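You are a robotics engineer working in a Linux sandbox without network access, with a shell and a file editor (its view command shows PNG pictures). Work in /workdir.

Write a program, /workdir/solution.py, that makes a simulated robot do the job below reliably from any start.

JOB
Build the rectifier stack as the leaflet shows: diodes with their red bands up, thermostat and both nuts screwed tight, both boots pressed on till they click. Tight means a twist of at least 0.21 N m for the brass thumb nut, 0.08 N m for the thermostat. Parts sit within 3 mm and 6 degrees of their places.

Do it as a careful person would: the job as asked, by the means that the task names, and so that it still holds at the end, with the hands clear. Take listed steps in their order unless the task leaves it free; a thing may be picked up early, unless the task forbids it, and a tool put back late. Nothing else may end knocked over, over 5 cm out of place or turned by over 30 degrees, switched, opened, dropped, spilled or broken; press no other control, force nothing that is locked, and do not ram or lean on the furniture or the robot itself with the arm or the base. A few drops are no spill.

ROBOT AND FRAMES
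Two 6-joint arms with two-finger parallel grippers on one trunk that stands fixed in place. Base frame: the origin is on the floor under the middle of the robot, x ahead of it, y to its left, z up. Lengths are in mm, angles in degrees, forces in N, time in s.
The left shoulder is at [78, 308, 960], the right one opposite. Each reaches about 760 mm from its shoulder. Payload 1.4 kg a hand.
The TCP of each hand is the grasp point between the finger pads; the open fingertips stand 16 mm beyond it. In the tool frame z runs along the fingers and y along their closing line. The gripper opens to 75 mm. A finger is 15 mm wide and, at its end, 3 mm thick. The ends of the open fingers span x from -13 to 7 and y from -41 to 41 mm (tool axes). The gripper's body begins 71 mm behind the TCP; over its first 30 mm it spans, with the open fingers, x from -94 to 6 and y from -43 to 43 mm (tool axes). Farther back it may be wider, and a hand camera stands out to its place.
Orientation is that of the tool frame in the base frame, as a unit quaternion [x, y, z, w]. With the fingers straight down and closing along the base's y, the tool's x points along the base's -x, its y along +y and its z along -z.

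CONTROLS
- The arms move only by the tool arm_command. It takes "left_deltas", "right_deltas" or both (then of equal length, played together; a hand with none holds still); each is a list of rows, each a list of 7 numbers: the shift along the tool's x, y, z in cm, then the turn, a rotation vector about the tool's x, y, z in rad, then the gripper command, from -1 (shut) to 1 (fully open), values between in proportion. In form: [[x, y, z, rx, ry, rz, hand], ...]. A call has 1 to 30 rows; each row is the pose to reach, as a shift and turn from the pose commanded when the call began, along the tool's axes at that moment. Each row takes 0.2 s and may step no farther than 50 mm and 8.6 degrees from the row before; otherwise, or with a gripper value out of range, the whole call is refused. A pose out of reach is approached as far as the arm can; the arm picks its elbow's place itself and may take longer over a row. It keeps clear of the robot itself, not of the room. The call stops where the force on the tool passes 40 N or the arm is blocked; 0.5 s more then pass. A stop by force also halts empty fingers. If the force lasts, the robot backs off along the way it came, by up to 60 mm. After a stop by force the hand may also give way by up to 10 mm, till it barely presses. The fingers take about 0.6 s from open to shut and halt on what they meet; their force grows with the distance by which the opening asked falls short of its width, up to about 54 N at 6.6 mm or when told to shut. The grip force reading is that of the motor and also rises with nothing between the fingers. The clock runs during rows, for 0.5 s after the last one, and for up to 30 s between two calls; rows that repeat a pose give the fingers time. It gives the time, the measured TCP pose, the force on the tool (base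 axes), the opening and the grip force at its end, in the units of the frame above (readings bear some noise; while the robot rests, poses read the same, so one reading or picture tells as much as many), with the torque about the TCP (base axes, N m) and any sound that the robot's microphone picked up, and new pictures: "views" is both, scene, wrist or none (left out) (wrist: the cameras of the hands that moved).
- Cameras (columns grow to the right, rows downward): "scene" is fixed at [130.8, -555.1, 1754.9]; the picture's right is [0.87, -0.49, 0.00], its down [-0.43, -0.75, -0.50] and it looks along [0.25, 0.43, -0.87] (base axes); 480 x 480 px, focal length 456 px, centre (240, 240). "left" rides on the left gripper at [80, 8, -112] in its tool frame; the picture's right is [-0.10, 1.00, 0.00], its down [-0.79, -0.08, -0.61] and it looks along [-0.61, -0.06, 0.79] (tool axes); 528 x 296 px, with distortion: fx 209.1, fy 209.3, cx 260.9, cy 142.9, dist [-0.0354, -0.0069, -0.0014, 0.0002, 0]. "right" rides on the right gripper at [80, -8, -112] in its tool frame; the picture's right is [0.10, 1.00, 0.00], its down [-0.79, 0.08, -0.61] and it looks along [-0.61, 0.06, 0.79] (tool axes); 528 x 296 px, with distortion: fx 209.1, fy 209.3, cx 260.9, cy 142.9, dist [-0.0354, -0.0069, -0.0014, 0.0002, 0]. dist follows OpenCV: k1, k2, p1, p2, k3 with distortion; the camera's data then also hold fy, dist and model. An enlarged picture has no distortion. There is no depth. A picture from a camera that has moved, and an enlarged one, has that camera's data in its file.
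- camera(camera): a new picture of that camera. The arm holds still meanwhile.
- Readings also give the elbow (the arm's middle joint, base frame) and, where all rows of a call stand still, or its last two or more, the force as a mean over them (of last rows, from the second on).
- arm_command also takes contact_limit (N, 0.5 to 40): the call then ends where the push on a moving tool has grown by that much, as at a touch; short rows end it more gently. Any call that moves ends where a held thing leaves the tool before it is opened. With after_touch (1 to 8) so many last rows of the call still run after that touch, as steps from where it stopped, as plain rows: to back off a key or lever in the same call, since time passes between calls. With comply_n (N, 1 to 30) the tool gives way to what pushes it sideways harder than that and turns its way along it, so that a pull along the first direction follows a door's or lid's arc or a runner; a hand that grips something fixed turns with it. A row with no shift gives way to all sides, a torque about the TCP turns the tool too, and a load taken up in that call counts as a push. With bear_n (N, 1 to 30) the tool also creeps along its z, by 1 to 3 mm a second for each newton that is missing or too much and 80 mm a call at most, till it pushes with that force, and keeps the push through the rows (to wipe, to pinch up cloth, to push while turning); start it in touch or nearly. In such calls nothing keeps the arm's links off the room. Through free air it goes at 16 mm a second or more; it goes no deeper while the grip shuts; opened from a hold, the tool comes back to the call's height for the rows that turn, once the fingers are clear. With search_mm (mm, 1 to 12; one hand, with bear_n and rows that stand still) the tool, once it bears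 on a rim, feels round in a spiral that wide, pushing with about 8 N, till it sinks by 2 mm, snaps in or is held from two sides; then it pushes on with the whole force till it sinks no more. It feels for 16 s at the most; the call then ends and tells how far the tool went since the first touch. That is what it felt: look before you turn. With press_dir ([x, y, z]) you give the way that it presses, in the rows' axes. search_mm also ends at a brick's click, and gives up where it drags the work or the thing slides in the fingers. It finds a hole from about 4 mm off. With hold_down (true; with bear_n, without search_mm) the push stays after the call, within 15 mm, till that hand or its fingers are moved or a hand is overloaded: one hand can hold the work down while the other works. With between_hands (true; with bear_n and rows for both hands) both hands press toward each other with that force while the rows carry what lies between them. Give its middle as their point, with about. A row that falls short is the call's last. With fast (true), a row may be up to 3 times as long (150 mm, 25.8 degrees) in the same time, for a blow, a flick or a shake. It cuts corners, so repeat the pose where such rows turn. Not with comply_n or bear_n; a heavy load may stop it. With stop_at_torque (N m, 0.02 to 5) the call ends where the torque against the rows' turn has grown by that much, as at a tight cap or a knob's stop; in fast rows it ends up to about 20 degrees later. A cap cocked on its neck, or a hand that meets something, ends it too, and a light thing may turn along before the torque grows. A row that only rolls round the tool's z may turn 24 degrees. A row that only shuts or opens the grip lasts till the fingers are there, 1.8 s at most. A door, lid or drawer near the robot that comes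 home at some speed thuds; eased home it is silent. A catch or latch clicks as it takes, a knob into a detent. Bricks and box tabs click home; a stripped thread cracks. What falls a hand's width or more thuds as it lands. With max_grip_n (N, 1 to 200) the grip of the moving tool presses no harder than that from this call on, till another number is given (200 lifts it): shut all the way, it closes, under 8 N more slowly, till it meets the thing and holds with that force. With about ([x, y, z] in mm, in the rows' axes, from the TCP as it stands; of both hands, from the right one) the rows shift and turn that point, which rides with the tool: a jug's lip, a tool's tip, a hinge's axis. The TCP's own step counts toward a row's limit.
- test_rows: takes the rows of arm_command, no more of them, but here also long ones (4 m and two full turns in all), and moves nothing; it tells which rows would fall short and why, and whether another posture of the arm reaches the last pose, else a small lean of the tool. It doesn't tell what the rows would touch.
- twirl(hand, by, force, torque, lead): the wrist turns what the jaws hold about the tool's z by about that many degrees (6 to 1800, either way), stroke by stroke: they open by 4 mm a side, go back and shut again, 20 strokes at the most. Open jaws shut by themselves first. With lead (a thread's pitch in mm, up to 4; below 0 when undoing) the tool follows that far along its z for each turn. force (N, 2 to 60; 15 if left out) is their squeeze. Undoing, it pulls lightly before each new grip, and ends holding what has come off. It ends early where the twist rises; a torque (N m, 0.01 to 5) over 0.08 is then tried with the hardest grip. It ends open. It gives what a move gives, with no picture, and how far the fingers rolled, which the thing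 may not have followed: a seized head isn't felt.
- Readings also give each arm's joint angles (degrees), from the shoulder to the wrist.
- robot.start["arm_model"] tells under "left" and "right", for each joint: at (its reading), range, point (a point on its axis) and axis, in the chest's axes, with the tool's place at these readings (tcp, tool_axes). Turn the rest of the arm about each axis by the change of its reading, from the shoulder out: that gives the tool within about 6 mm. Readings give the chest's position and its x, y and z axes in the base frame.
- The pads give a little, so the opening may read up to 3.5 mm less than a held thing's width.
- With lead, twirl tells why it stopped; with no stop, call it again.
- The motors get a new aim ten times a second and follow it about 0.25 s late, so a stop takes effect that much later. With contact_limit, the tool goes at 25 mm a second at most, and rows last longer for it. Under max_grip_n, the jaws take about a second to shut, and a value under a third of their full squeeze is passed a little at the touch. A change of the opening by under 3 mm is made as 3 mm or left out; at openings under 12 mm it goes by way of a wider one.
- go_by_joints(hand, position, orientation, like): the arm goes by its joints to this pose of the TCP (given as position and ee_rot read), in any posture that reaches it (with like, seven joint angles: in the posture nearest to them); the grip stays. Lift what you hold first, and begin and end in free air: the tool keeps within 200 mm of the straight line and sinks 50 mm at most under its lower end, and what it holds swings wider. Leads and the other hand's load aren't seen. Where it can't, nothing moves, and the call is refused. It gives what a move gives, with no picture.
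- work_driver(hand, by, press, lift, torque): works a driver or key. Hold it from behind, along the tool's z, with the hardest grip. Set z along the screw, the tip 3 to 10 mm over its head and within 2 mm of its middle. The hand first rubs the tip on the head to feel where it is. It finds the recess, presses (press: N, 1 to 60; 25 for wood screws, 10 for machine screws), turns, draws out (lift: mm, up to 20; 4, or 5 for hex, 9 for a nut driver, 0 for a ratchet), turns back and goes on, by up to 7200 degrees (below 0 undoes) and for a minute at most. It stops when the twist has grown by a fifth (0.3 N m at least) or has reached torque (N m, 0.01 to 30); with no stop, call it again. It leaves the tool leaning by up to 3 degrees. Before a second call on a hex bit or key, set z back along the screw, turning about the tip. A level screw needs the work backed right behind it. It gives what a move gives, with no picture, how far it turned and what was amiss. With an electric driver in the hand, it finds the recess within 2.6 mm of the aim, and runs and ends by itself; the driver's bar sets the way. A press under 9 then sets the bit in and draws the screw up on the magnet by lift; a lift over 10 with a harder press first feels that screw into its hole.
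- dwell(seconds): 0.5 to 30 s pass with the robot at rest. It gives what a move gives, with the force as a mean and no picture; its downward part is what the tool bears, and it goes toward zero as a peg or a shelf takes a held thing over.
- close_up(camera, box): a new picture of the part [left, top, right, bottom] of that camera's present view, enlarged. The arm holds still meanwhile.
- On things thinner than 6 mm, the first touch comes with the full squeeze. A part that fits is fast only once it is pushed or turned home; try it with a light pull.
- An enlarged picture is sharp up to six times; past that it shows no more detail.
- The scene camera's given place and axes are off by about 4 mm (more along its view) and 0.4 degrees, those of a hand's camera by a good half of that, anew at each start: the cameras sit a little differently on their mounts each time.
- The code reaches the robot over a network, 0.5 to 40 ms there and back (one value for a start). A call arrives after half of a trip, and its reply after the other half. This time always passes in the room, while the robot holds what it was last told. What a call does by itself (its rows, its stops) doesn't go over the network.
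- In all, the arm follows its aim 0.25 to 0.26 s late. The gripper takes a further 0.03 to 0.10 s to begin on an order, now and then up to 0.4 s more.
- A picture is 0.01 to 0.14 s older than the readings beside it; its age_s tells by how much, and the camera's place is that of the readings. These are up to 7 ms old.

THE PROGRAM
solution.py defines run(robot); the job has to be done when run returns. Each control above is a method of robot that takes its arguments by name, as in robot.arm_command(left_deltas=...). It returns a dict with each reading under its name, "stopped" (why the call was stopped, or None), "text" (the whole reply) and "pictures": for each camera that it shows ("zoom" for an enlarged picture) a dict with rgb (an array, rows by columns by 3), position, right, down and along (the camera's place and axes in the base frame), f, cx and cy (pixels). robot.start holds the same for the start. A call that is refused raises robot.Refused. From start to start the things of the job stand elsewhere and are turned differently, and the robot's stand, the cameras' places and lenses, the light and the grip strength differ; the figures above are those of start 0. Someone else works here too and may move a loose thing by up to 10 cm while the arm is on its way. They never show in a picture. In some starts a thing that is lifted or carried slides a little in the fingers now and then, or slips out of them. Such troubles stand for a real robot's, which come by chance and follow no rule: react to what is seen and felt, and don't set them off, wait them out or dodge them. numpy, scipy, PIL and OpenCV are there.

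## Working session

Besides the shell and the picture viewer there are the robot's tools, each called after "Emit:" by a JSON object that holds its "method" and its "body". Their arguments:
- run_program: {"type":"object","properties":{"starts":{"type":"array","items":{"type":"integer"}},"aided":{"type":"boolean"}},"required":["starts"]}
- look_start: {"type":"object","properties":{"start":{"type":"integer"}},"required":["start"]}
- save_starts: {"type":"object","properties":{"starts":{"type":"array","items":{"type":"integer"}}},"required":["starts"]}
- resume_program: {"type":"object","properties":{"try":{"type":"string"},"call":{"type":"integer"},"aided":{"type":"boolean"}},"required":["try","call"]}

Start 0 reads:
time: 0.0
left_position: [288.6, 417.5, 997.9]
left_ee_rot: [-0.002, 1.0, 0.004, -0.001]
left_force: [0.4, 0.8, -0.1]
left_wrist_torque: [0.01, 0.01, 0.02]
left_finger_gap: 75.0
left_grip_force: 0.2
left_joint angles: [-23.1, 5.3, 0.0, 94.9, 79.6, 90.5, -22.9]
left_elbow: [101.2, 317.0, 1223.0]
right_position: [225.4, -501.6, 962.5]
right_ee_rot: [0.0, 1.0, -0.003, 0.001]
right_force: [-0.2, -0.3, 0.8]
right_wrist_torque: [0.04, 0.0, -0.02]
right_finger_gap: 75.0
right_grip_force: 0.1
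right_joint angles: [-43.8, 3.9, 0.0, 104.5, 71.2, 90.1, -43.8]
right_elbow: [87.0, -325.9, 1222.9]
chest position: [-0.1, 0.1, 960.1]
chest axes: [[1.0, -0.0004, 0.0], [0.0004, 1.0, 0.0], [0.0, 0.0, 1.0]]
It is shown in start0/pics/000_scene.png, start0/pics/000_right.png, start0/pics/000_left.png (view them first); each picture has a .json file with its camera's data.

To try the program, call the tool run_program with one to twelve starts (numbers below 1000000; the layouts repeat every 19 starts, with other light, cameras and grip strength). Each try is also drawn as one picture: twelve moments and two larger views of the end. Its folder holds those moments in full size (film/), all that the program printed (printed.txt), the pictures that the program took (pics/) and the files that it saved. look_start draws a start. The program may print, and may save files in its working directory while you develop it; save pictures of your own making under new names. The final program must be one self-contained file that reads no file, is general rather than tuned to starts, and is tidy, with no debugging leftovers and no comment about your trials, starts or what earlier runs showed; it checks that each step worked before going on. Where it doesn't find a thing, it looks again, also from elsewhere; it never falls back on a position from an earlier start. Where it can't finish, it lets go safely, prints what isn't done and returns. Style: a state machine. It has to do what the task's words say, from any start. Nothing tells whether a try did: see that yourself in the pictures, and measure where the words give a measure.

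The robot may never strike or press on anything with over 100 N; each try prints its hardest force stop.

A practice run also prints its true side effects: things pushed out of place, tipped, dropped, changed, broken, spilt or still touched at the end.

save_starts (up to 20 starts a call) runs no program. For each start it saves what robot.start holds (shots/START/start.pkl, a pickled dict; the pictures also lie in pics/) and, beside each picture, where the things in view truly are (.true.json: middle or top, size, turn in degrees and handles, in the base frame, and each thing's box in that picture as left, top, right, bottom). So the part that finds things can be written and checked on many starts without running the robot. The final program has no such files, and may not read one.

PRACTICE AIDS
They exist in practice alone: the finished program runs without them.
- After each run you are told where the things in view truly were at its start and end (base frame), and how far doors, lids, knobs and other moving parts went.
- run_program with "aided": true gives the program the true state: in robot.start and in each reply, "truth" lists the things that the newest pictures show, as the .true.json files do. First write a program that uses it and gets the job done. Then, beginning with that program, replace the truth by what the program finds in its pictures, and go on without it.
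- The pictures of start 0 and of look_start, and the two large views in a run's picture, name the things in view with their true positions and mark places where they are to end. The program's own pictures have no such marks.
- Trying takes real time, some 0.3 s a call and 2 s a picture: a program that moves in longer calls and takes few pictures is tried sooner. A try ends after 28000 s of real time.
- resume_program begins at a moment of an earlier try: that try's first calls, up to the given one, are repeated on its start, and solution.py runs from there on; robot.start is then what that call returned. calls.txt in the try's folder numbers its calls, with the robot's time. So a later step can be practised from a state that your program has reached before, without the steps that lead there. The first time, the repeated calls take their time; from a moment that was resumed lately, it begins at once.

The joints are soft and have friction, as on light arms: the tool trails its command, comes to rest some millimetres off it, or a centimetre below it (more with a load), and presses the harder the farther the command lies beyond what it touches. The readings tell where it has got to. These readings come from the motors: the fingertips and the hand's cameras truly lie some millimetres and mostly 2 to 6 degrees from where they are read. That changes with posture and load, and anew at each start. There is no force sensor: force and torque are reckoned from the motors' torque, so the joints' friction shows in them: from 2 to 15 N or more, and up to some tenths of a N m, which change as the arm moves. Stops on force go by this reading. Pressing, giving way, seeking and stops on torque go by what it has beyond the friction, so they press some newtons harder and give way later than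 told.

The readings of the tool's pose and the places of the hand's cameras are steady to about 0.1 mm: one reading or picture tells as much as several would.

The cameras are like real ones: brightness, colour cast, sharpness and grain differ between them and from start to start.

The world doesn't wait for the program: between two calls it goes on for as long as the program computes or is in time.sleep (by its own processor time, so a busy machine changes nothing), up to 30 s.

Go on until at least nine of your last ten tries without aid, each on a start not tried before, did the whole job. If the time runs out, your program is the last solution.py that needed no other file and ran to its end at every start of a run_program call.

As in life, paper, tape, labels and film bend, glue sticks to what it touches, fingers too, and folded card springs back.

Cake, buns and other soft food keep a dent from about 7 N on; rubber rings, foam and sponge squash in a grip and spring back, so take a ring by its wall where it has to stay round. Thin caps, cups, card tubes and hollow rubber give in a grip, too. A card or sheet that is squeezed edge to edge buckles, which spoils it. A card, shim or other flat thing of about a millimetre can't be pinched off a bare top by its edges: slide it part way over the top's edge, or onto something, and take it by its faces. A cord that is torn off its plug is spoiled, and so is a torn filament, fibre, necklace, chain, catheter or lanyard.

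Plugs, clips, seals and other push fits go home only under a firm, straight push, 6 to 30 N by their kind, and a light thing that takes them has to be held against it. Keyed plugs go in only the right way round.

```bash
cd /workdir; ls -laR . | head -50; nproc; free -g; python3 -c "import cv2, scipy, numpy; print(cv2.__version__, scipy.__version__, numpy.__version__)"; pip list 2>/dev/null | head -50
```

```text
.:
total 16
drwxr-xr-x  4 agent agent 4096 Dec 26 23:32 .
drwxr-xr-x 22 root  root  4096 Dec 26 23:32 ..
drwxr-xr-x  2 agent agent 4096 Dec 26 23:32 pics
drwxr-xr-x  3 agent agent 4096 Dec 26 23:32 start0

./pics:
total 8
drwxr-xr-x 2 agent agent 4096 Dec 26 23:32 .
drwxr-xr-x 4 agent agent 4096 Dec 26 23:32 ..

./start0:
total 12
drwxr-xr-x 3 agent agent 4096 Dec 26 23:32 .
drwxr-xr-x 4 agent agent 4096 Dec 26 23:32 ..
drwxr-xr-x 2 agent agent 4096 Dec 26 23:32 pics

./start0/pics:
total 816
drwxr-xr-x 2 agent agent   4096 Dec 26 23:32 .
drwxr-xr-x 3 agent agent   4096 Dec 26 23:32 ..
-rw-r--r-- 1 agent agent    277 Jan  1  1970 000_left.json
-rw-r--r-- 1 agent agent 234633 Jan  1  1970 000_left.png
-rw-r--r-- 1 agent agent    276 Jan  1  1970 000_right.json
-rw-r--r-- 1 agent agent 241080 Jan  1  1970 000_right.png
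-rw-r--r-- 1 agent agent    197 Jan  1  1970 000_scene.json
-rw-r--r-- 1 agent agent 334631 Jan  1  1970 000_scene.png
2
               total        used        free      shared  buff/cache   available
Mem:               3           0           3           0           0           3
Swap:              0           0           0
4.12.0 1.16.1 2.3.5
```

View /workdir/start0/pics/000_scene.png

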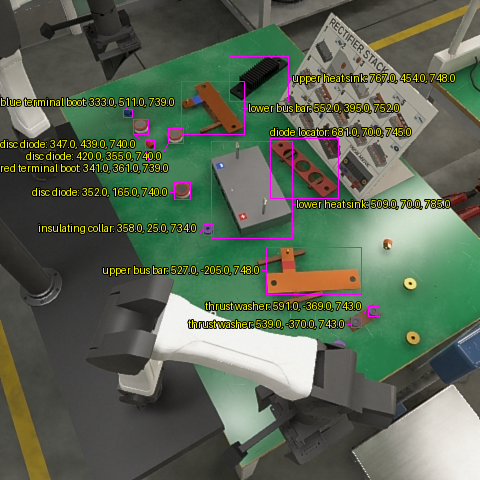

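View /workdir/start0/pics/000_right.png

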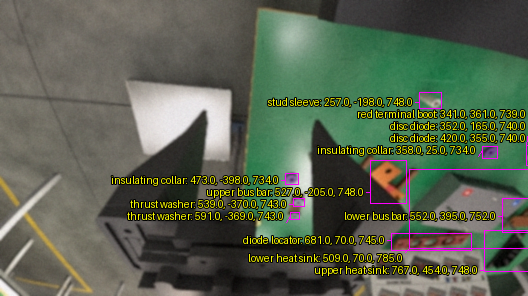

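View /workdir/start0/pics/000_left.png

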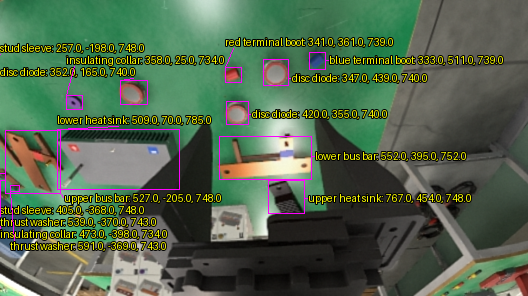

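Emit:
{"method": "save_starts", "body": {"starts": [0,1,2,3,4,5,6,7,8,9,10,11,12,13,14,15,16,17,18]}}

```text
shots/0: start.pkl, pics/000_scene.true.json, pics/000_right.true.json, pics/000_left.true.json
shots/1: start.pkl, pics/000_scene.true.json, pics/000_right.true.json, pics/000_left.true.json
shots/2: start.pkl, pics/000_scene.true.json, pics/000_right.true.json, pics/000_left.true.json
shots/3: start.pkl, pics/000_scene.true.json, pics/000_right.true.json, pics/000_left.true.json
shots/4: start.pkl, pics/000_scene.true.json, pics/000_right.true.json, pics/000_left.true.json
shots/5: start.pkl, pics/000_scene.true.json, pics/000_right.true.json, pics/000_left.true.json
shots/6: start.pkl, pics/000_scene.true.json, pics/000_right.true.json, pics/000_left.true.json
shots/7: start.pkl, pics/000_scene.true.json, pics/000_right.true.json, pics/000_left.true.json
shots/8: start.pkl, pics/000_scene.true.json, pics/000_right.true.json, pics/000_left.true.json
shots/9: start.pkl, pics/000_scene.true.json, pics/000_right.true.json, pics/000_left.true.json
shots/10: start.pkl, pics/000_scene.true.json, pics/000_right.true.json, pics/000_left.true.json
shots/11: start.pkl, pics/000_scene.true.json, pics/000_right.true.json, pics/000_left.true.json
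shots/12: start.pkl, pics/000_scene.true.json, pics/000_right.true.json, pics/000_left.true.json
shots/13: start.pkl, pics/000_scene.true.json, pics/000_right.true.json, pics/000_left.true.json
shots/14: start.pkl, pics/000_scene.true.json, pics/000_right.true.json, pics/000_left.true.json
shots/15: start.pkl, pics/000_scene.true.json, pics/000_right.true.json, pics/000_left.true.json
shots/16: start.pkl, pics/000_scene.true.json, pics/000_right.true.json, pics/000_left.true.json
shots/17: start.pkl, pics/000_scene.true.json, pics/000_right.true.json, pics/000_left.true.json
shots/18: start.pkl, pics/000_scene.true.json, pics/000_right.true.json, pics/000_left.true.json
```

```bash
cd /workdir; cat start0/pics/*.json; ls shots shots/0 shots/0/*; cat shots/0/pics/*scene*.true.json
```

```text
{"position": [209.3, 424.4, 1109.5], "right": [0.0938, 0.9955, 0.0075], "down": [0.7881, -0.0789, 0.6104], "along": [0.6083, -0.0513, -0.7921], "f": 209.1, "cx": 260.9, "cy": 142.9, "fy": 209.3, "dist": [-0.0354, -0.0069, -0.0014, 0.0002, 0], "model": "radial", "age_s": 0.086}{"position": [145.6, -508.7, 1074.5], "right": [-0.0967, 0.9953, -0.007], "down": [0.7852, 0.0807, 0.614], "along": [0.6116, 0.0539, -0.7894], "f": 209.1, "cx": 260.9, "cy": 142.9, "fy": 209.3, "dist": [-0.0354, -0.0069, -0.0014, 0.0002, 0], "model": "radial", "age_s": 0.091}{"position": [130.8, -555.1, 1754.9], "right": [0.8705, -0.4922, 0.0], "down": [-0.4264, -0.7541, -0.4995], "along": [0.2459, 0.4348, -0.8663], "f": 456.2, "cx": 240.0, "cy": 240.0, "age_s": 0.095}shots/0/start.pkl

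shots:
0
1
10
11
12
13
14
15
16
17
18
2
3
4
5
6
7
8
9

shots/0:
pics
start.pkl

shots/0/pics:
000_left.json
000_left.png
000_left.true.json
000_right.json
000_right.png
000_right.true.json
000_scene.json
000_scene.png
000_scene.true.json
{"time_s": 0.0, "things": [{"name": "lower heat sink", "centre": [509.0, 70.0, 785.0], "size": [240.0, 140.0, 110.0], "yaw": -99.0, "tilt": 0, "foot_top_z": [730.0, 840.0], "box": [211, 141, 292, 238]}, {"name": "lower bus bar", "centre": [552.0, 395.0, 752.0], "size": [226.0, 117.0, 20.0], "yaw": -90.0, "tilt": 0, "foot_top_z": [742.0, 762.0], "box": [181, 81, 244, 134]}, {"name": "upper bus bar", "centre": [527.0, -205.0, 748.0], "size": [226.0, 117.0, 20.0], "yaw": 154.0, "tilt": 5, "foot_top_z": [730.0, 765.0], "box": [266, 247, 361, 294]}, {"name": "diode locator", "centre": [681.0, 70.0, 745.0], "size": [226.0, 54.0, 6.0], "yaw": -82.0, "tilt": 0, "foot_top_z": [742.0, 748.0], "box": [270, 138, 338, 198]}, {"name": "disc diode", "centre": [420.0, 355.0, 740.0], "size": [42.0, 42.0, 20.0], "yaw": -126.0, "tilt": 0, "foot_top_z": [730.0, 750.0], "box": [168, 128, 183, 143]}, {"name": "disc diode", "centre": [347.0, 439.0, 740.0], "size": [42.0, 42.0, 20.0], "yaw": 25.0, "tilt": 0, "foot_top_z": [730.0, 750.0], "box": [133, 119, 148, 134]}, {"name": "disc diode", "centre": [352.0, 165.0, 740.0], "size": [42.0, 42.0, 20.0], "yaw": -121.0, "tilt": 0, "foot_top_z": [730.0, 750.0], "box": [174, 182, 190, 199]}, {"name": "upper heat sink", "centre": [767.0, 454.0, 748.0], "size": [226.0, 54.0, 36.0], "yaw": 18.0, "tilt": 0, "foot_top_z": [730.0, 766.0], "box": [229, 56, 288, 101]}, {"name": "stud sleeve", "centre": [405.0, -368.0, 748.0], "size": [14.0, 14.0, 36.0], "yaw": 154.0, "tilt": 0, "foot_top_z": [730.0, 766.0]}, {"name": "insulating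 collar", "centre": [358.0, 25.0, 734.0], "size": [28.0, 28.0, 8.0], "yaw": -57.0, "tilt": 0, "foot_top_z": [730.0, 738.0], "box": [203, 224, 213, 235]}, {"name": "thrust washer", "centre": [539.0, -370.0, 743.0], "size": [24.0, 24.0, 3.0], "yaw": -89.0, "tilt": 0, "foot_top_z": [742.0, 745.0], "box": [351, 317, 361, 327]}, {"name": "stud sleeve", "centre": [257.0, -198.0, 748.0], "size": [14.0, 14.0, 36.0], "yaw": -51.0, "tilt": 0, "foot_top_z": [730.0, 766.0]}, {"name": "insulating collar", "centre": [473.0, -398.0, 734.0], "size": [28.0, 28.0, 8.0], "yaw": -167.0, "tilt": 0, "foot_top_z": [730.0, 738.0]}, {"name": "thrust washer", "centre": [591.0, -369.0, 743.0], "size": [24.0, 24.0, 3.0], "yaw": -89.0, "tilt": 0, "foot_top_z": [742.0, 745.0], "box": [368, 306, 379, 316]}, {"name": "blue terminal boot", "centre": [333.0, 511.0, 739.0], "size": [19.0, 19.0, 23.0], "yaw": -55.0, "tilt": 90, "foot_top_z": [730.0, 749.0], "box": [123, 109, 132, 117]}, {"name": "red terminal boot", "centre": [341.0, 361.0, 739.0], "size": [19.0, 19.0, 23.0], "yaw": 105.0, "tilt": 90, "foot_top_z": [730.0, 749.0], "box": [145, 140, 154, 149]}]}
```

```bash
cd /workdir; python3 -c "
import pickle, json
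s=pickle.load(open('shots/0/start.pkl','rb'))
for k,v in s.items():
    if k=='pictures':
        for c,p in v.items(): print(c,{a:(b if a!='rgb' else b.shape) for a,b in p.items()})
    else: print(k, repr(v))
"
python3 - <<'E'
import json,glob
for s in range(19):
    th={}
    for f in glob.glob(f'/workdir/shots/{s}/pics/*.true.json'):
        for t in json.load(open(f))['things']:
            th[(t['name'],tuple(t['centre']))]=t
    if s<3:
        print('---',s)
        for k in sorted(th): t=th[k]; print({a:b for a,b in t.items() if a!='box'})
E
```

```text
stopped None
text 'time: 0.0\nleft_position: [288.6, 417.5, 997.9]\nleft_ee_rot: [-0.002, 1.0, 0.004, -0.001]\nleft_force: [0.4, 0.8, -0.1]\nleft_wrist_torque: [0.01, 0.01, 0.02]\nleft_finger_gap: 75.0\nleft_grip_force: 0.2\nleft_joint angles: [-23.1, 5.3, 0.0, 94.9, 79.6, 90.5, -22.9]\nleft_elbow: [101.2, 317.0, 1223.0]\nright_position: [225.4, -501.6, 962.5]\nright_ee_rot: [0.0, 1.0, -0.003, 0.001]\nright_force: [-0.2, -0.3, 0.8]\nright_wrist_torque: [0.04, 0.0, -0.02]\nright_finger_gap: 75.0\nright_grip_force: 0.1\nright_joint angles: [-43.8, 3.9, 0.0, 104.5, 71.2, 90.1, -43.8]\nright_elbow: [87.0, -325.9, 1222.9]\nchest position: [-0.1, 0.1, 960.1]\nchest axes: [[1.0, -0.0004, 0.0], [0.0004, 1.0, 0.0], [0.0, 0.0, 1.0]]'
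time 0.0
left_position [288.6, 417.5, 997.9]
left_ee_rot [-0.002, 1.0, 0.004, -0.001]
left_force [0.4, 0.8, -0.1]
left_wrist_torque [0.01, 0.01, 0.02]
left_finger_gap 75.0
left_grip_force 0.2
left_joint angles [-23.1, 5.3, 0.0, 94.9, 79.6, 90.5, -22.9]
left_elbow [101.2, 317.0, 1223.0]
right_position [225.4, -501.6, 962.5]
right_ee_rot [0.0, 1.0, -0.003, 0.001]
right_force [-0.2, -0.3, 0.8]
right_wrist_torque [0.04, 0.0, -0.02]
right_finger_gap 75.0
right_grip_force 0.1
right_joint angles [-43.8, 3.9, 0.0, 104.5, 71.2, 90.1, -43.8]
right_elbow [87.0, -325.9, 1222.9]
chest position [-0.1, 0.1, 960.1]
chest axes [[1.0, -0.0004, 0.0], [0.0004, 1.0, 0.0], [0.0, 0.0, 1.0]]
scene {'position': array([ 130.8, -555.1, 1754.9]), 'right': array([ 0.8705, -0.4922,  0.    ]), 'down': array([-0.4264, -0.7541, -0.4995]), 'along': array([ 0.2459,  0.4348, -0.8663]), 'f': 456.2, 'cx': 240.0, 'cy': 240.0, 'age_s': 0.095, 'rgb': (480, 480, 3)}
right {'position': array([ 145.6, -508.7, 1074.5]), 'right': array([-0.0967,  0.9953, -0.007 ]), 'down': array([0.7852, 0.0807, 0.614 ]), 'along': array([ 0.6116,  0.0539, -0.7894]), 'f': 209.1, 'cx': 260.9, 'cy': 142.9, 'fy': 209.3, 'dist': array([-0.0354, -0.0069, -0.0014,  0.0002,  0.    ]), 'model': 'radial', 'age_s': 0.091, 'rgb': (296, 528, 3)}
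left {'position': array([ 209.3,  424.4, 1109.5]), 'right': array([0.0938, 0.9955, 0.0075]), 'down': array([ 0.7881, -0.0789,  0.6104]), 'along': array([ 0.6083, -0.0513, -0.7921]), 'f': 209.1, 'cx': 260.9, 'cy': 142.9, 'fy': 209.3, 'dist': array([-0.0354, -0.0069, -0.0014,  0.0002,  0.    ]), 'model': 'radial', 'age_s': 0.086, 'rgb': (296, 528, 3)}
arm_model {'left': {'at': [-23.11, 5.34, 0.0, 94.95, 79.61, 90.48, -22.88], 'range': [[-148.0, 173.0], [-88.0, 118.0], [0.0, 0.0], [2.0, 175.0], [-88.0, 88.0], [2.0, 178.0], [-118.0, 118.0]], 'point': [[60.0, 300.0, -40.9], [78.4, 307.8, 0.0], [78.4, 307.8, 0.0], [101.0, 317.5, 262.9], [332.6, 416.3, 278.1], [369.0, 431.9, 204.2], [332.6, 416.7, 168.8]], 'axis': [[0.0, 0.0, -1.0], [-0.3925, 0.9197, 0.0], [0.0, 0.0, 0.0], [-0.3925, 0.9197, 0.0], [-0.3925, 0.9197, 0.0], [0.9197, 0.3925, 0.0018], [0.0017, -0.0084, 1.0]], 'slides': [False, False, False, False, False, False, False], 'tcp': [288.4, 417.6, 37.9], 'tool_axes': [[-1.0, -0.004, 0.0016], [-0.004, 1.0, 0.0084], [-0.0017, 0.0084, -1.0]]}, 'right': {'at': [-43.8, 3.92, 0.0, 104.5, 71.24, 90.14, -43.78], 'range': [[-148.0, 173.0], [-88.0, 118.0], [0.0, 0.0], [2.0, 175.0], [-88.0, 88.0], [2.0, 178.0], [-118.0, 118.0]], 'point': [[60.0, -300.0, -40.9], [74.5, -313.8, 0.0], [74.5, -313.8, 0.0], [87.5, -326.3, 263.4], [268.9, -500.3, 242.9], [297.7, -528.0, 169.1], [269.3, -500.8, 133.6]], 'axis': [[0.0, 0.0, 1.0], [0.6921, 0.7218, 0.0], [0.0, 0.0, 0.0], [0.6921, 0.7218, 0.0], [0.6921, 0.7218, 0.0], [-0.7218, 0.6921, -0.0059], [0.0026, -0.0059, -1.0]], 'slides': [False, False, False, False, False, False, False], 'tcp': [225.6, -501.6, 2.5], 'tool_axes': [[-1.0, 0.0004, -0.0026], [0.0004, 1.0, -0.0059], [0.0026, -0.0059, -1.0]]}}
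--- 0
{'name': 'blue terminal boot', 'centre': [333.0, 511.0, 739.0], 'size': [19.0, 19.0, 23.0], 'yaw': -55.0, 'tilt': 90, 'foot_top_z': [730.0, 749.0]}
{'name': 'diode locator', 'centre': [681.0, 70.0, 745.0], 'size': [226.0, 54.0, 6.0], 'yaw': -82.0, 'tilt': 0, 'foot_top_z': [742.0, 748.0]}
{'name': 'disc diode', 'centre': [347.0, 439.0, 740.0], 'size': [42.0, 42.0, 20.0], 'yaw': 25.0, 'tilt': 0, 'foot_top_z': [730.0, 750.0]}
{'name': 'disc diode', 'centre': [352.0, 165.0, 740.0], 'size': [42.0, 42.0, 20.0], 'yaw': -121.0, 'tilt': 0, 'foot_top_z': [730.0, 750.0]}
{'name': 'disc diode', 'centre': [420.0, 355.0, 740.0], 'size': [42.0, 42.0, 20.0], 'yaw': -126.0, 'tilt': 0, 'foot_top_z': [730.0, 750.0]}
{'name': 'insulating collar', 'centre': [358.0, 25.0, 734.0], 'size': [28.0, 28.0, 8.0], 'yaw': -57.0, 'tilt': 0, 'foot_top_z': [730.0, 738.0]}
{'name': 'insulating collar', 'centre': [473.0, -398.0, 734.0], 'size': [28.0, 28.0, 8.0], 'yaw': -167.0, 'tilt': 0, 'foot_top_z': [730.0, 738.0]}
{'name': 'lower bus bar', 'centre': [552.0, 395.0, 752.0], 'size': [226.0, 117.0, 20.0], 'yaw': -90.0, 'tilt': 0, 'foot_top_z': [742.0, 762.0]}
{'name': 'lower heat sink', 'centre': [509.0, 70.0, 785.0], 'size': [240.0, 140.0, 110.0], 'yaw': -99.0, 'tilt': 0, 'foot_top_z': [730.0, 840.0]}
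{'name': 'red terminal boot', 'centre': [341.0, 361.0, 739.0], 'size': [19.0, 19.0, 23.0], 'yaw': 105.0, 'tilt': 90, 'foot_top_z': [730.0, 749.0]}
{'name': 'stud sleeve', 'centre': [257.0, -198.0, 748.0], 'size': [14.0, 14.0, 36.0], 'yaw': -51.0, 'tilt': 0, 'foot_top_z': [730.0, 766.0]}
{'name': 'stud sleeve', 'centre': [405.0, -368.0, 748.0], 'size': [14.0, 14.0, 36.0], 'yaw': 154.0, 'tilt': 0, 'foot_top_z': [730.0, 766.0]}
{'name': 'thrust washer', 'centre': [539.0, -370.0, 743.0], 'size': [24.0, 24.0, 3.0], 'yaw': -89.0, 'tilt': 0, 'foot_top_z': [742.0, 745.0]}
{'name': 'thrust washer', 'centre': [591.0, -369.0, 743.0], 'size': [24.0, 24.0, 3.0], 'yaw': -89.0, 'tilt': 0, 'foot_top_z': [742.0, 745.0]}
{'name': 'upper bus bar', 'centre': [527.0, -205.0, 748.0], 'size': [226.0, 117.0, 20.0], 'yaw': 154.0, 'tilt': 5, 'foot_top_z': [730.0, 765.0]}
{'name': 'upper heat sink', 'centre': [767.0, 454.0, 748.0], 'size': [226.0, 54.0, 36.0], 'yaw': 18.0, 'tilt': 0, 'foot_top_z': [730.0, 766.0]}
--- 1
{'name': 'blue terminal boot', 'centre': [336.0, 486.0, 739.0], 'size': [19.0, 19.0, 23.0], 'yaw': -162.0, 'tilt': 90, 'foot_top_z': [730.0, 749.0]}
{'name': 'diode locator', 'centre': [625.0, 187.0, 745.0], 'size': [226.0, 54.0, 6.0], 'yaw': -79.0, 'tilt': 0, 'foot_top_z': [742.0, 748.0]}
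{'name': 'disc diode', 'centre': [272.0, 367.0, 740.0], 'size': [42.0, 42.0, 20.0], 'yaw': 179.0, 'tilt': 0, 'foot_top_z': [730.0, 750.0]}
{'name': 'disc diode', 'centre': [364.0, 412.0, 740.0], 'size': [42.0, 42.0, 20.0], 'yaw': 164.0, 'tilt': 0, 'foot_top_z': [730.0, 750.0]}
{'name': 'disc diode', 'centre': [408.0, 324.0, 740.0], 'size': [42.0, 42.0, 20.0], 'yaw': 15.0, 'tilt': 0, 'foot_top_z': [730.0, 750.0]}
{'name': 'insulating collar', 'centre': [535.0, 150.0, 734.0], 'size': [28.0, 28.0, 8.0], 'yaw': -128.0, 'tilt': 0, 'foot_top_z': [730.0, 738.0]}
{'name': 'insulating collar', 'centre': [584.0, -17.0, 734.0], 'size': [28.0, 28.0, 8.0], 'yaw': 176.0, 'tilt': 0, 'foot_top_z': [730.0, 738.0]}
{'name': 'lower bus bar', 'centre': [520.0, 504.0, 752.0], 'size': [226.0, 117.0, 20.0], 'yaw': -87.0, 'tilt': 0, 'foot_top_z': [742.0, 762.0]}
{'name': 'lower heat sink', 'centre': [347.0, 195.0, 785.0], 'size': [240.0, 140.0, 110.0], 'yaw': 175.0, 'tilt': 0, 'foot_top_z': [730.0, 840.0]}
{'name': 'red terminal boot', 'centre': [332.0, 549.0, 739.0], 'size': [19.0, 19.0, 23.0], 'yaw': 108.0, 'tilt': 90, 'foot_top_z': [730.0, 749.0]}
{'name': 'stud sleeve', 'centre': [516.0, 195.0, 748.0], 'size': [14.0, 14.0, 36.0], 'yaw': 16.0, 'tilt': 0, 'foot_top_z': [730.0, 766.0]}
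{'name': 'stud sleeve', 'centre': [733.0, -80.0, 748.0], 'size': [14.0, 14.0, 36.0], 'yaw': 69.0, 'tilt': 0, 'foot_top_z': [730.0, 766.0]}
{'name': 'thrust washer', 'centre': [481.0, -330.0, 743.0], 'size': [24.0, 24.0, 3.0], 'yaw': -79.0, 'tilt': 0, 'foot_top_z': [742.0, 745.0]}
{'name': 'thrust washer', 'centre': [532.0, -320.0, 743.0], 'size': [24.0, 24.0, 3.0], 'yaw': -79.0, 'tilt': 0, 'foot_top_z': [742.0, 745.0]}
{'name': 'upper bus bar', 'centre': [331.0, -137.0, 748.0], 'size': [226.0, 117.0, 20.0], 'yaw': -38.0, 'tilt': 4, 'foot_top_z': [730.0, 765.0]}
{'name': 'upper heat sink', 'centre': [639.0, 446.0, 748.0], 'size': [226.0, 54.0, 36.0], 'yaw': -90.0, 'tilt': 0, 'foot_top_z': [730.0, 766.0]}
--- 2
{'name': 'blue terminal boot', 'centre': [407.0, 268.0, 739.0], 'size': [19.0, 19.0, 23.0], 'yaw': -32.0, 'tilt': 90, 'foot_top_z': [730.0, 749.0]}
{'name': 'diode locator', 'centre': [657.0, -60.0, 745.0], 'size': [226.0, 54.0, 6.0], 'yaw': -77.0, 'tilt': 0, 'foot_top_z': [742.0, 748.0]}
{'name': 'disc diode', 'centre': [237.0, 316.0, 740.0], 'size': [42.0, 42.0, 20.0], 'yaw': 146.0, 'tilt': 0, 'foot_top_z': [730.0, 750.0]}
{'name': 'disc diode', 'centre': [311.0, 178.0, 740.0], 'size': [42.0, 42.0, 20.0], 'yaw': 143.0, 'tilt': 0, 'foot_top_z': [730.0, 750.0]}
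{'name': 'disc diode', 'centre': [506.0, 402.0, 740.0], 'size': [42.0, 42.0, 20.0], 'yaw': 152.0, 'tilt': 0, 'foot_top_z': [730.0, 750.0]}
{'name': 'insulating collar', 'centre': [441.0, -567.0, 734.0], 'size': [28.0, 28.0, 8.0], 'yaw': 84.0, 'tilt': 0, 'foot_top_z': [730.0, 738.0]}
{'name': 'insulating collar', 'centre': [635.0, -599.0, 734.0], 'size': [28.0, 28.0, 8.0], 'yaw': 177.0, 'tilt': 0, 'foot_top_z': [730.0, 738.0]}
{'name': 'lower bus bar', 'centre': [538.0, 231.0, 752.0], 'size': [226.0, 117.0, 20.0], 'yaw': -87.0, 'tilt': 0, 'foot_top_z': [742.0, 762.0]}
{'name': 'lower heat sink', 'centre': [387.0, -81.0, 785.0], 'size': [240.0, 140.0, 110.0], 'yaw': 3.0, 'tilt': 0, 'foot_top_z': [730.0, 840.0]}
{'name': 'red terminal boot', 'centre': [632.0, 105.0, 739.0], 'size': [19.0, 19.0, 23.0], 'yaw': 98.0, 'tilt': 90, 'foot_top_z': [730.0, 749.0]}
{'name': 'stud sleeve', 'centre': [447.0, -249.0, 748.0], 'size': [14.0, 14.0, 36.0], 'yaw': -160.0, 'tilt': 0, 'foot_top_z': [730.0, 766.0]}
{'name': 'stud sleeve', 'centre': [636.0, -284.0, 748.0], 'size': [14.0, 14.0, 36.0], 'yaw': -71.0, 'tilt': 0, 'foot_top_z': [730.0, 766.0]}
{'name': 'thrust washer', 'centre': [531.0, -564.0, 743.0], 'size': [24.0, 24.0, 3.0], 'yaw': -70.0, 'tilt': 0, 'foot_top_z': [742.0, 745.0]}
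{'name': 'thrust washer', 'centre': [579.0, -546.0, 743.0], 'size': [24.0, 24.0, 3.0], 'yaw': -70.0, 'tilt': 0, 'foot_top_z': [742.0, 745.0]}
{'name': 'upper bus bar', 'centre': [374.0, -385.0, 747.0], 'size': [226.0, 117.0, 20.0], 'yaw': 165.0, 'tilt': 5, 'foot_top_z': [727.0, 767.0]}
{'name': 'upper heat sink', 'centre': [757.0, 346.0, 748.0], 'size': [226.0, 54.0, 36.0], 'yaw': -82.0, 'tilt': 0, 'foot_top_z': [730.0, 766.0]}
```

```bash
cd /workdir; python3 - <<'E'
from PIL import Image
for g in range(0,19,6):
    W=Image.new('RGB',(480*3*4//3,480*2*4//3))
    for i in range(6):
        if g+i<19:
            W.paste(Image.open(f'shots/{g+i}/pics/000_scene.png').resize((640,640),Image.LANCZOS),((i%3)*640,(i//3)*640))
    W.save(f'/tmp/sheet{g//6}.png')
E
```

```text
(no output)
```

View /tmp/sheet0.png

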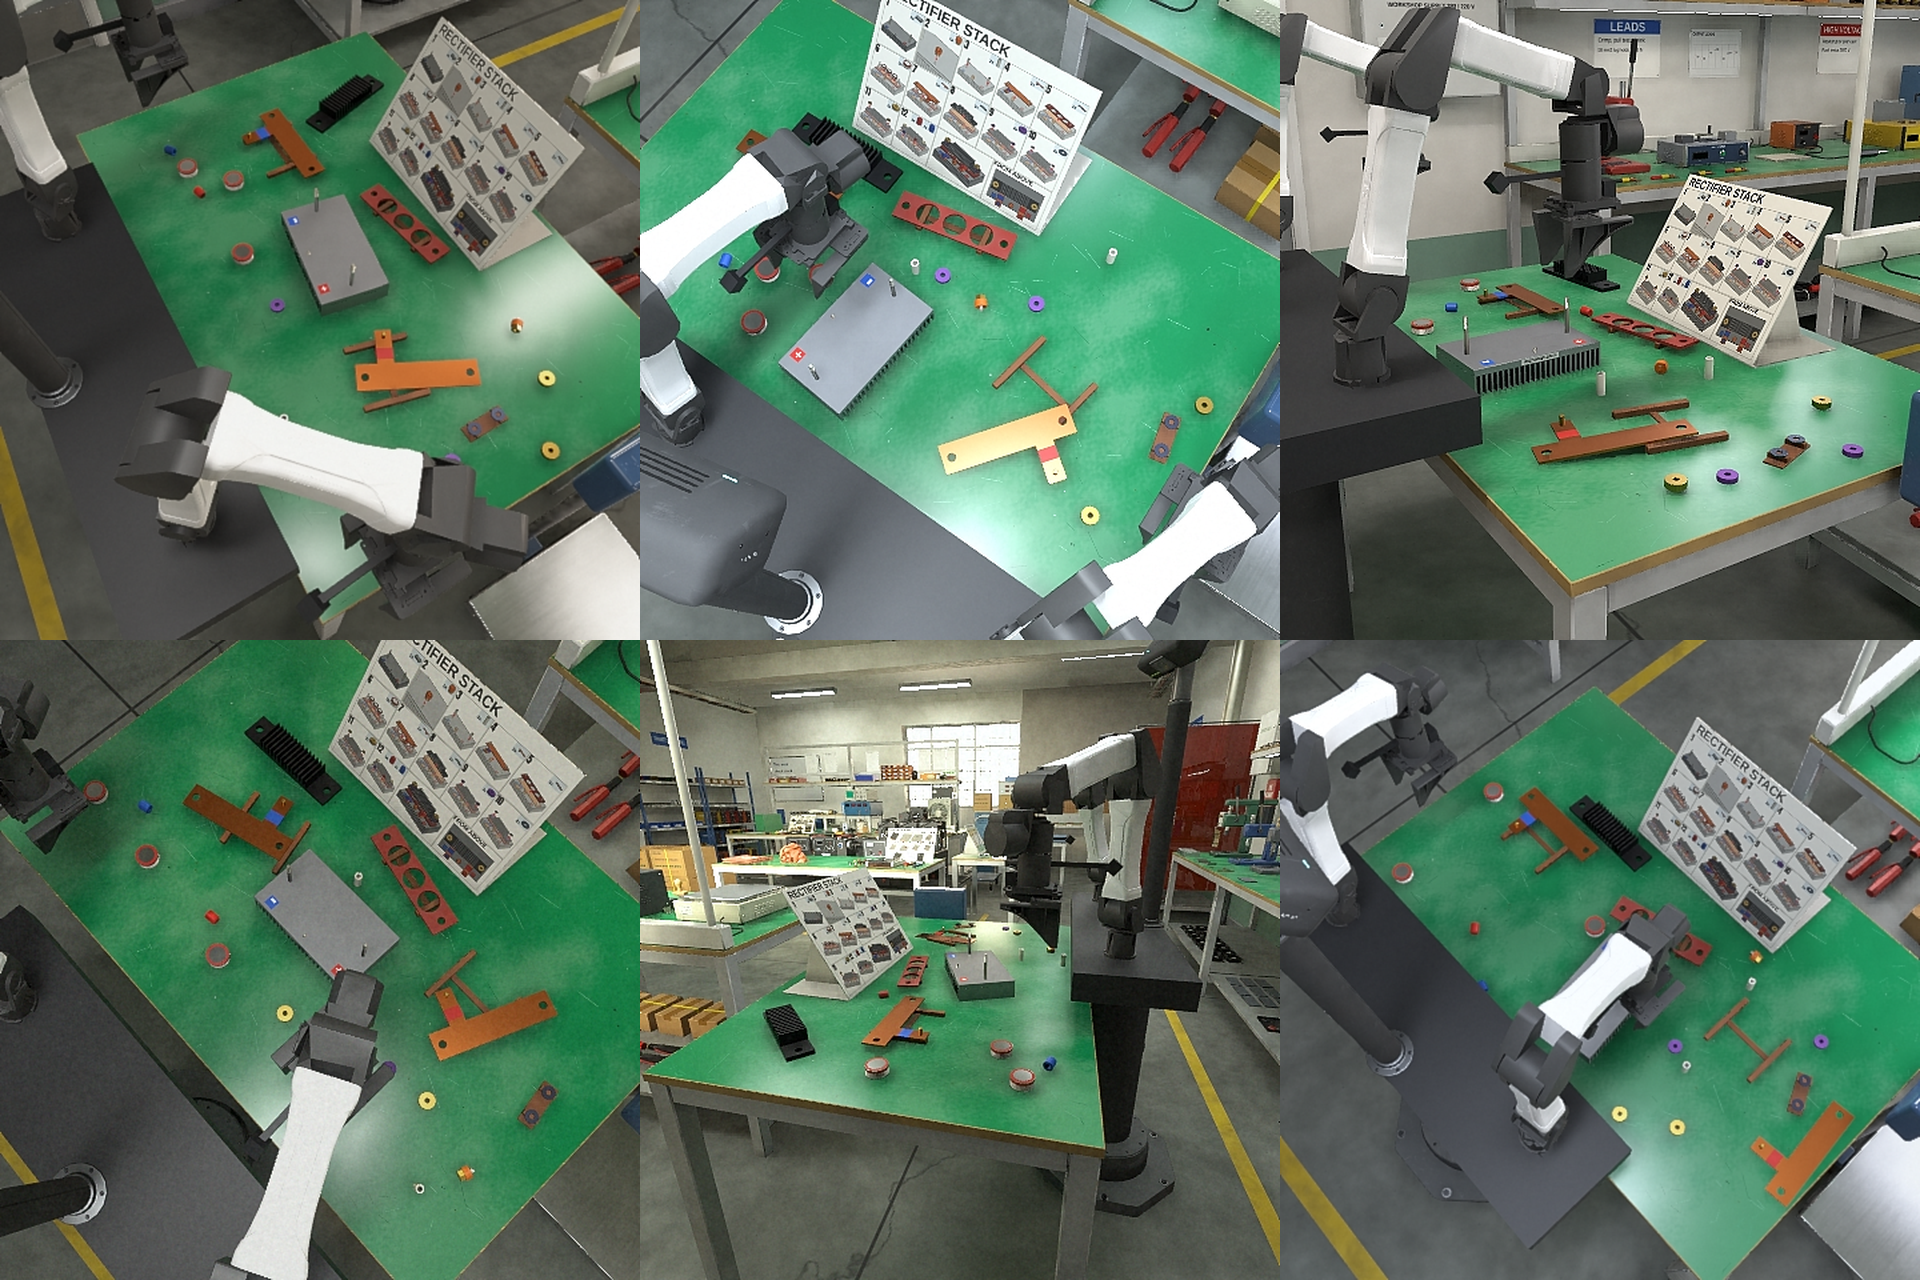

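View /tmp/sheet1.png

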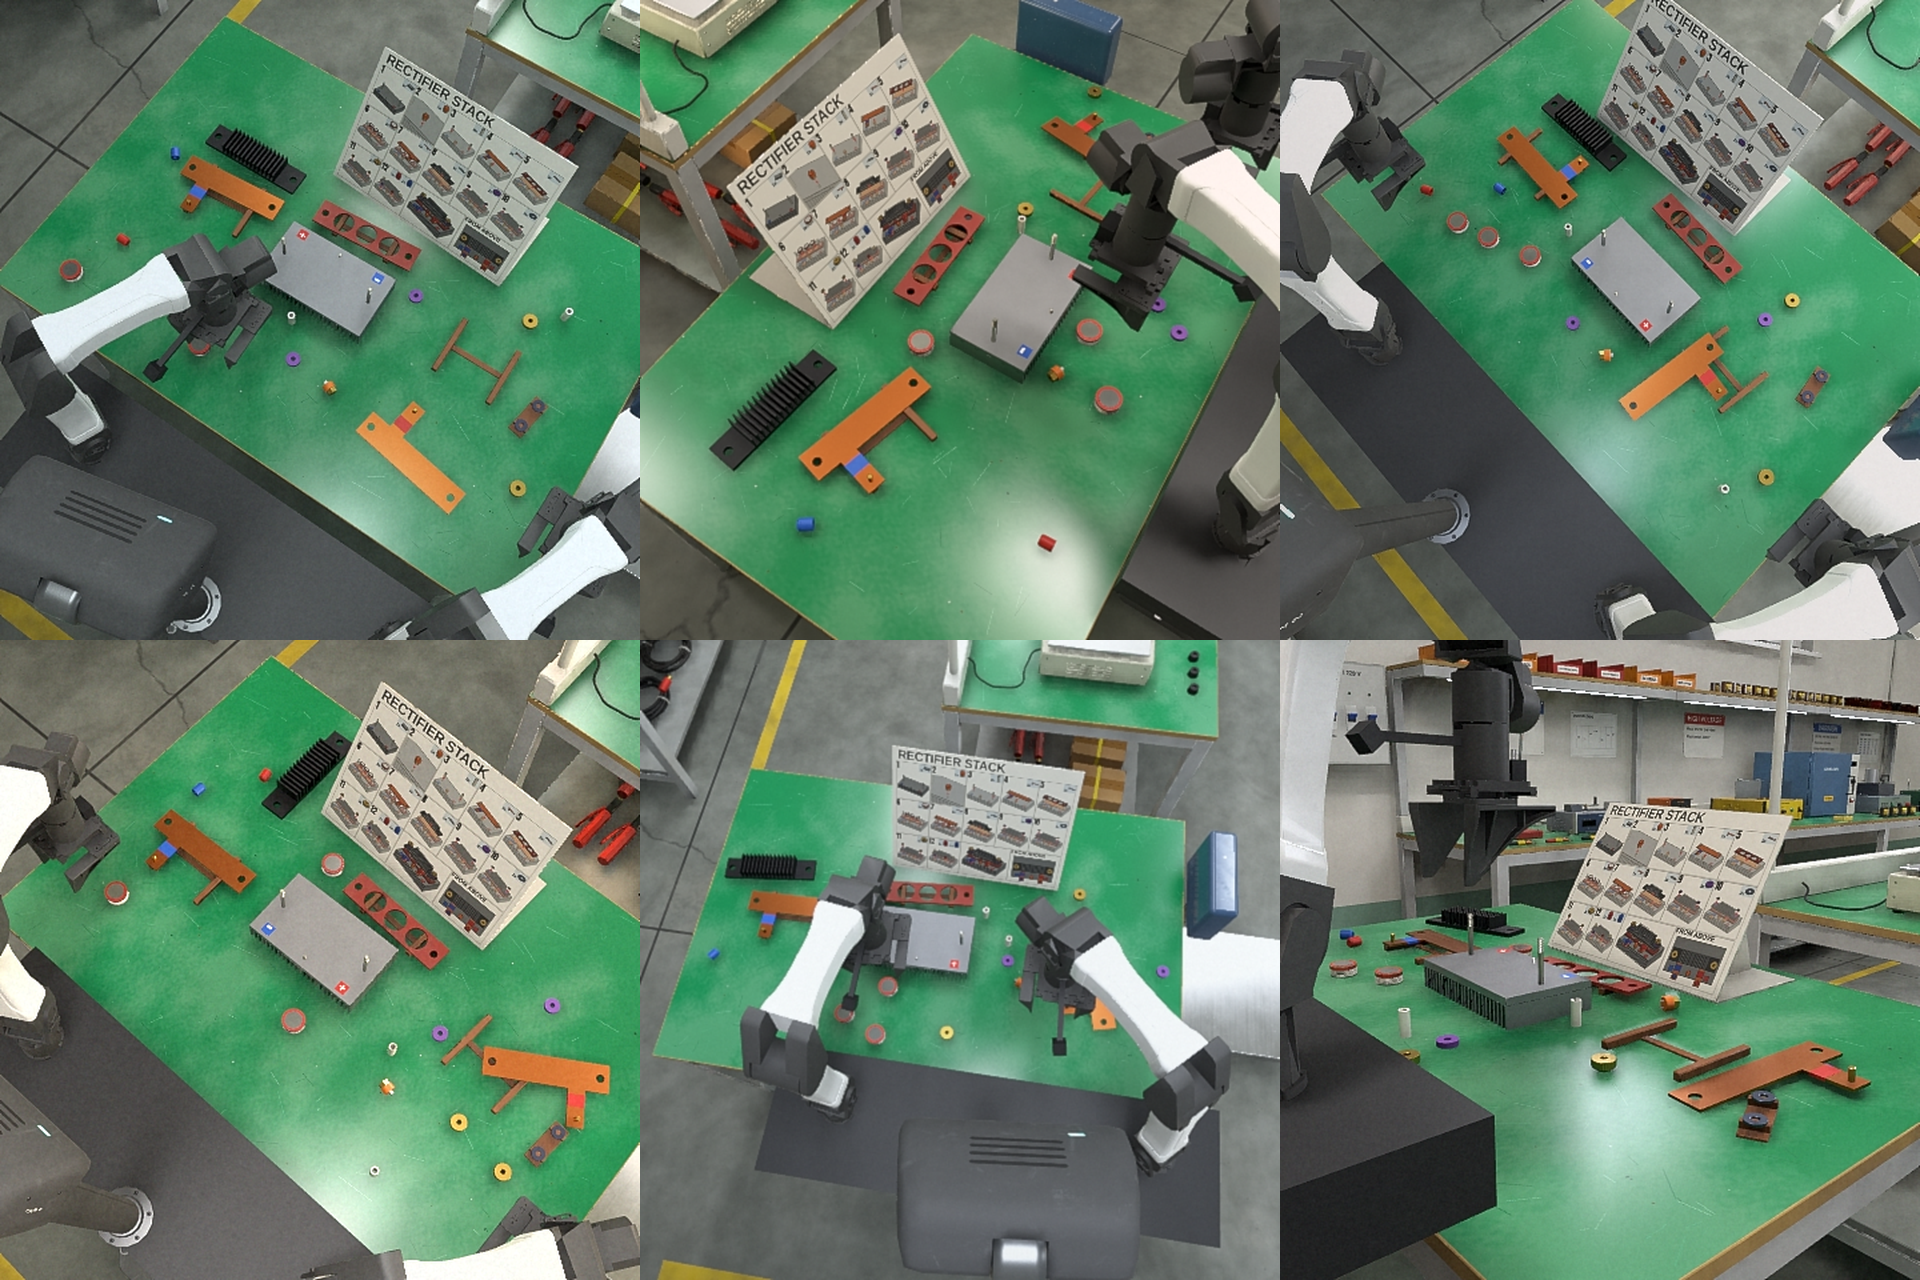

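View /tmp/sheet2.png

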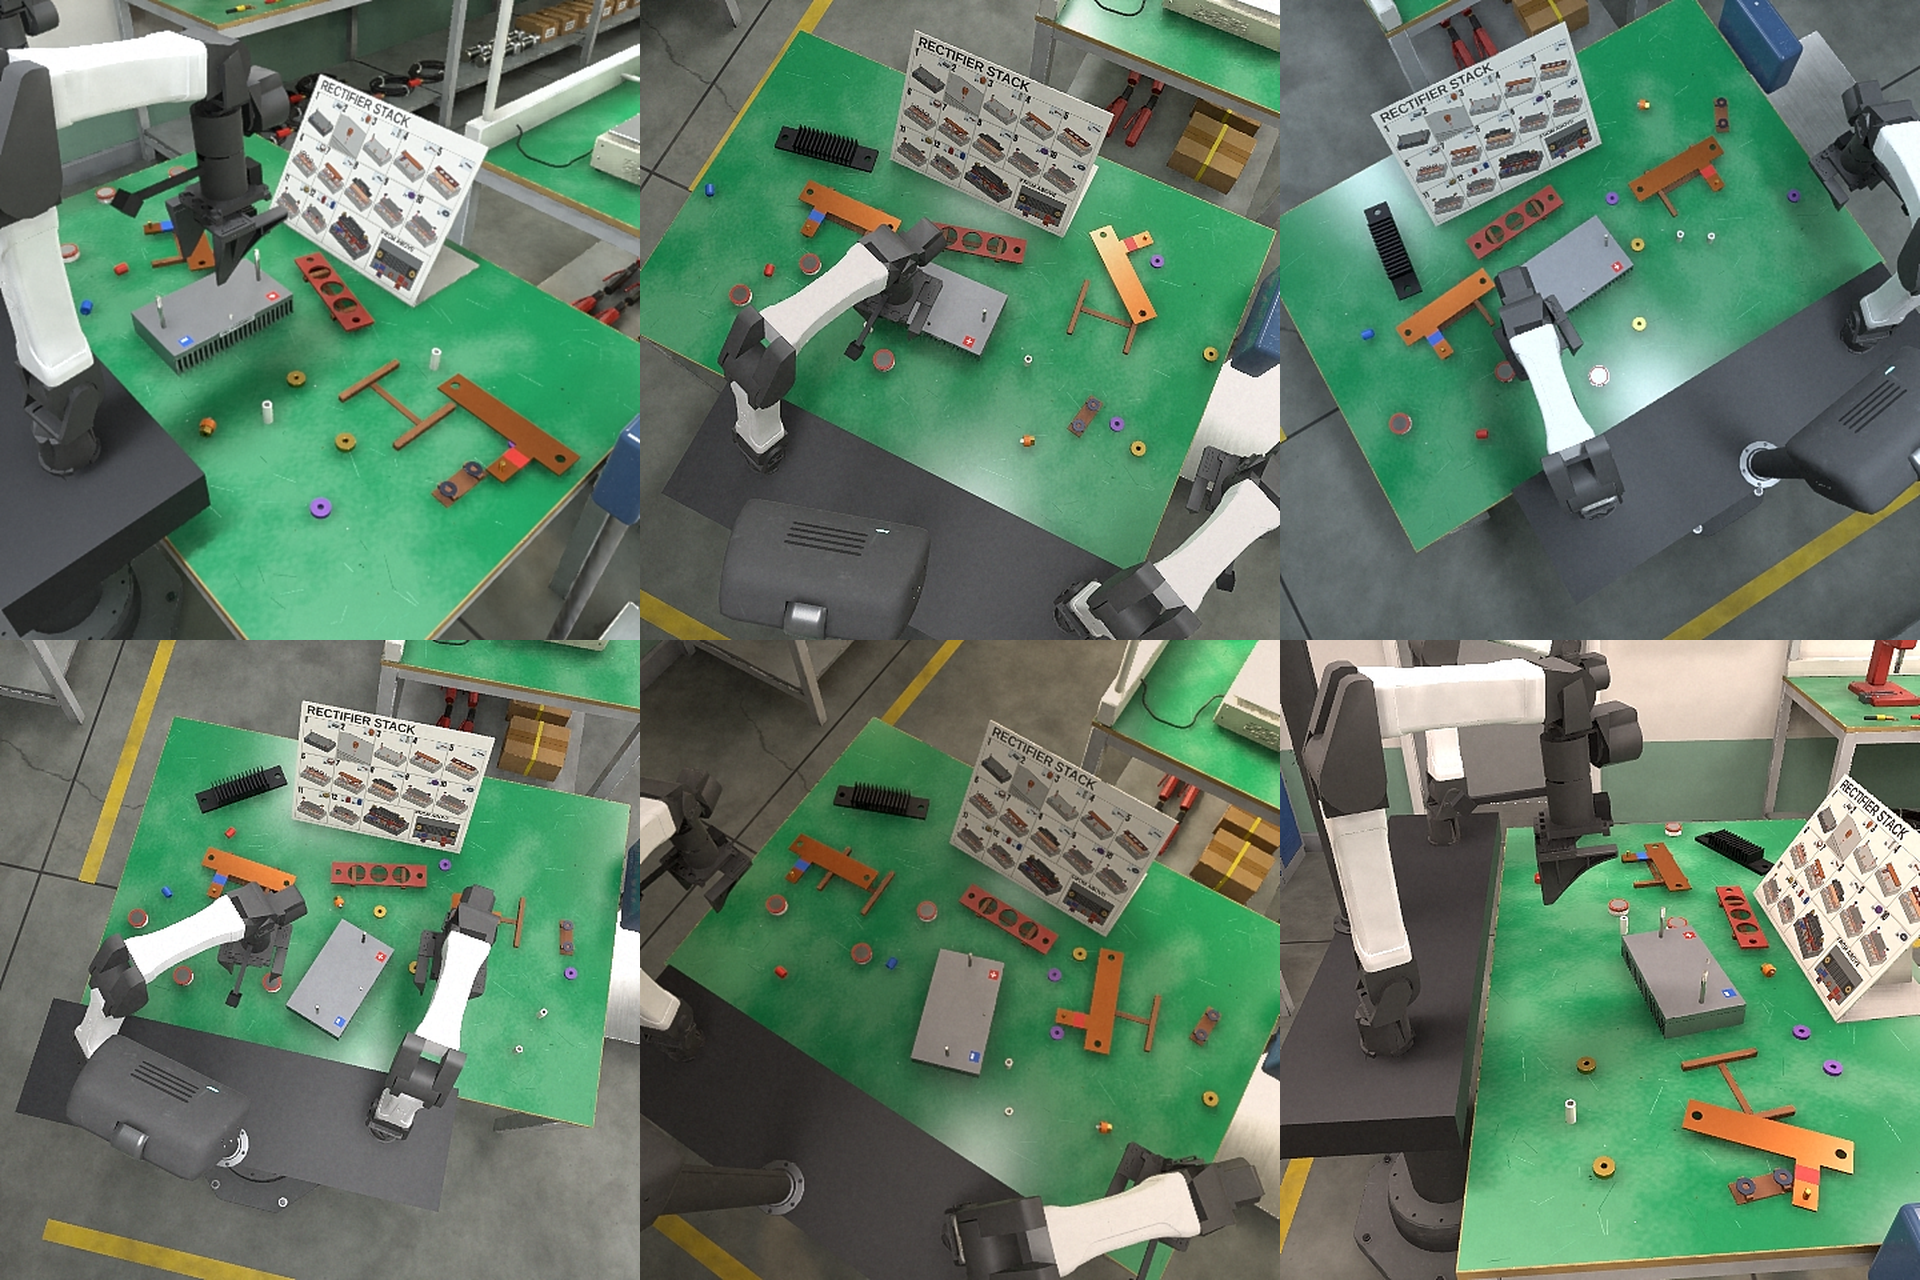

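```bash
cd /workdir; cat > solution.py <<'E'
import numpy as np, pickle
def run(robot):
    print(robot.start.get('truth'))
    for box in ([220,20,375,175],[225,40,305,120],[290,45,370,125],[220,90,300,170],[275,100,355,180]):
        r=robot.close_up(camera='scene',box=box)
        print(r.keys(), r['text'], {k:(v if k!='rgb' else v.shape) for k,v in r['pictures']['zoom'].items()})
    r=robot.close_up(camera='left',box=[164,48,364,248])
    print(r.keys(), r['text'], {k:(v if k!='rgb' else v.shape) for k,v in r['pictures']['zoom'].items()})
    r=robot.close_up(camera='left',box=[0,0,528,296])
    print(r.keys(), r['text'], {k:(v if k!='rgb' else v.shape) for k,v in r['pictures']['zoom'].items()})
    print([m for m in dir(robot) if not m.startswith('_')])
E
```

```text
(no output)
```

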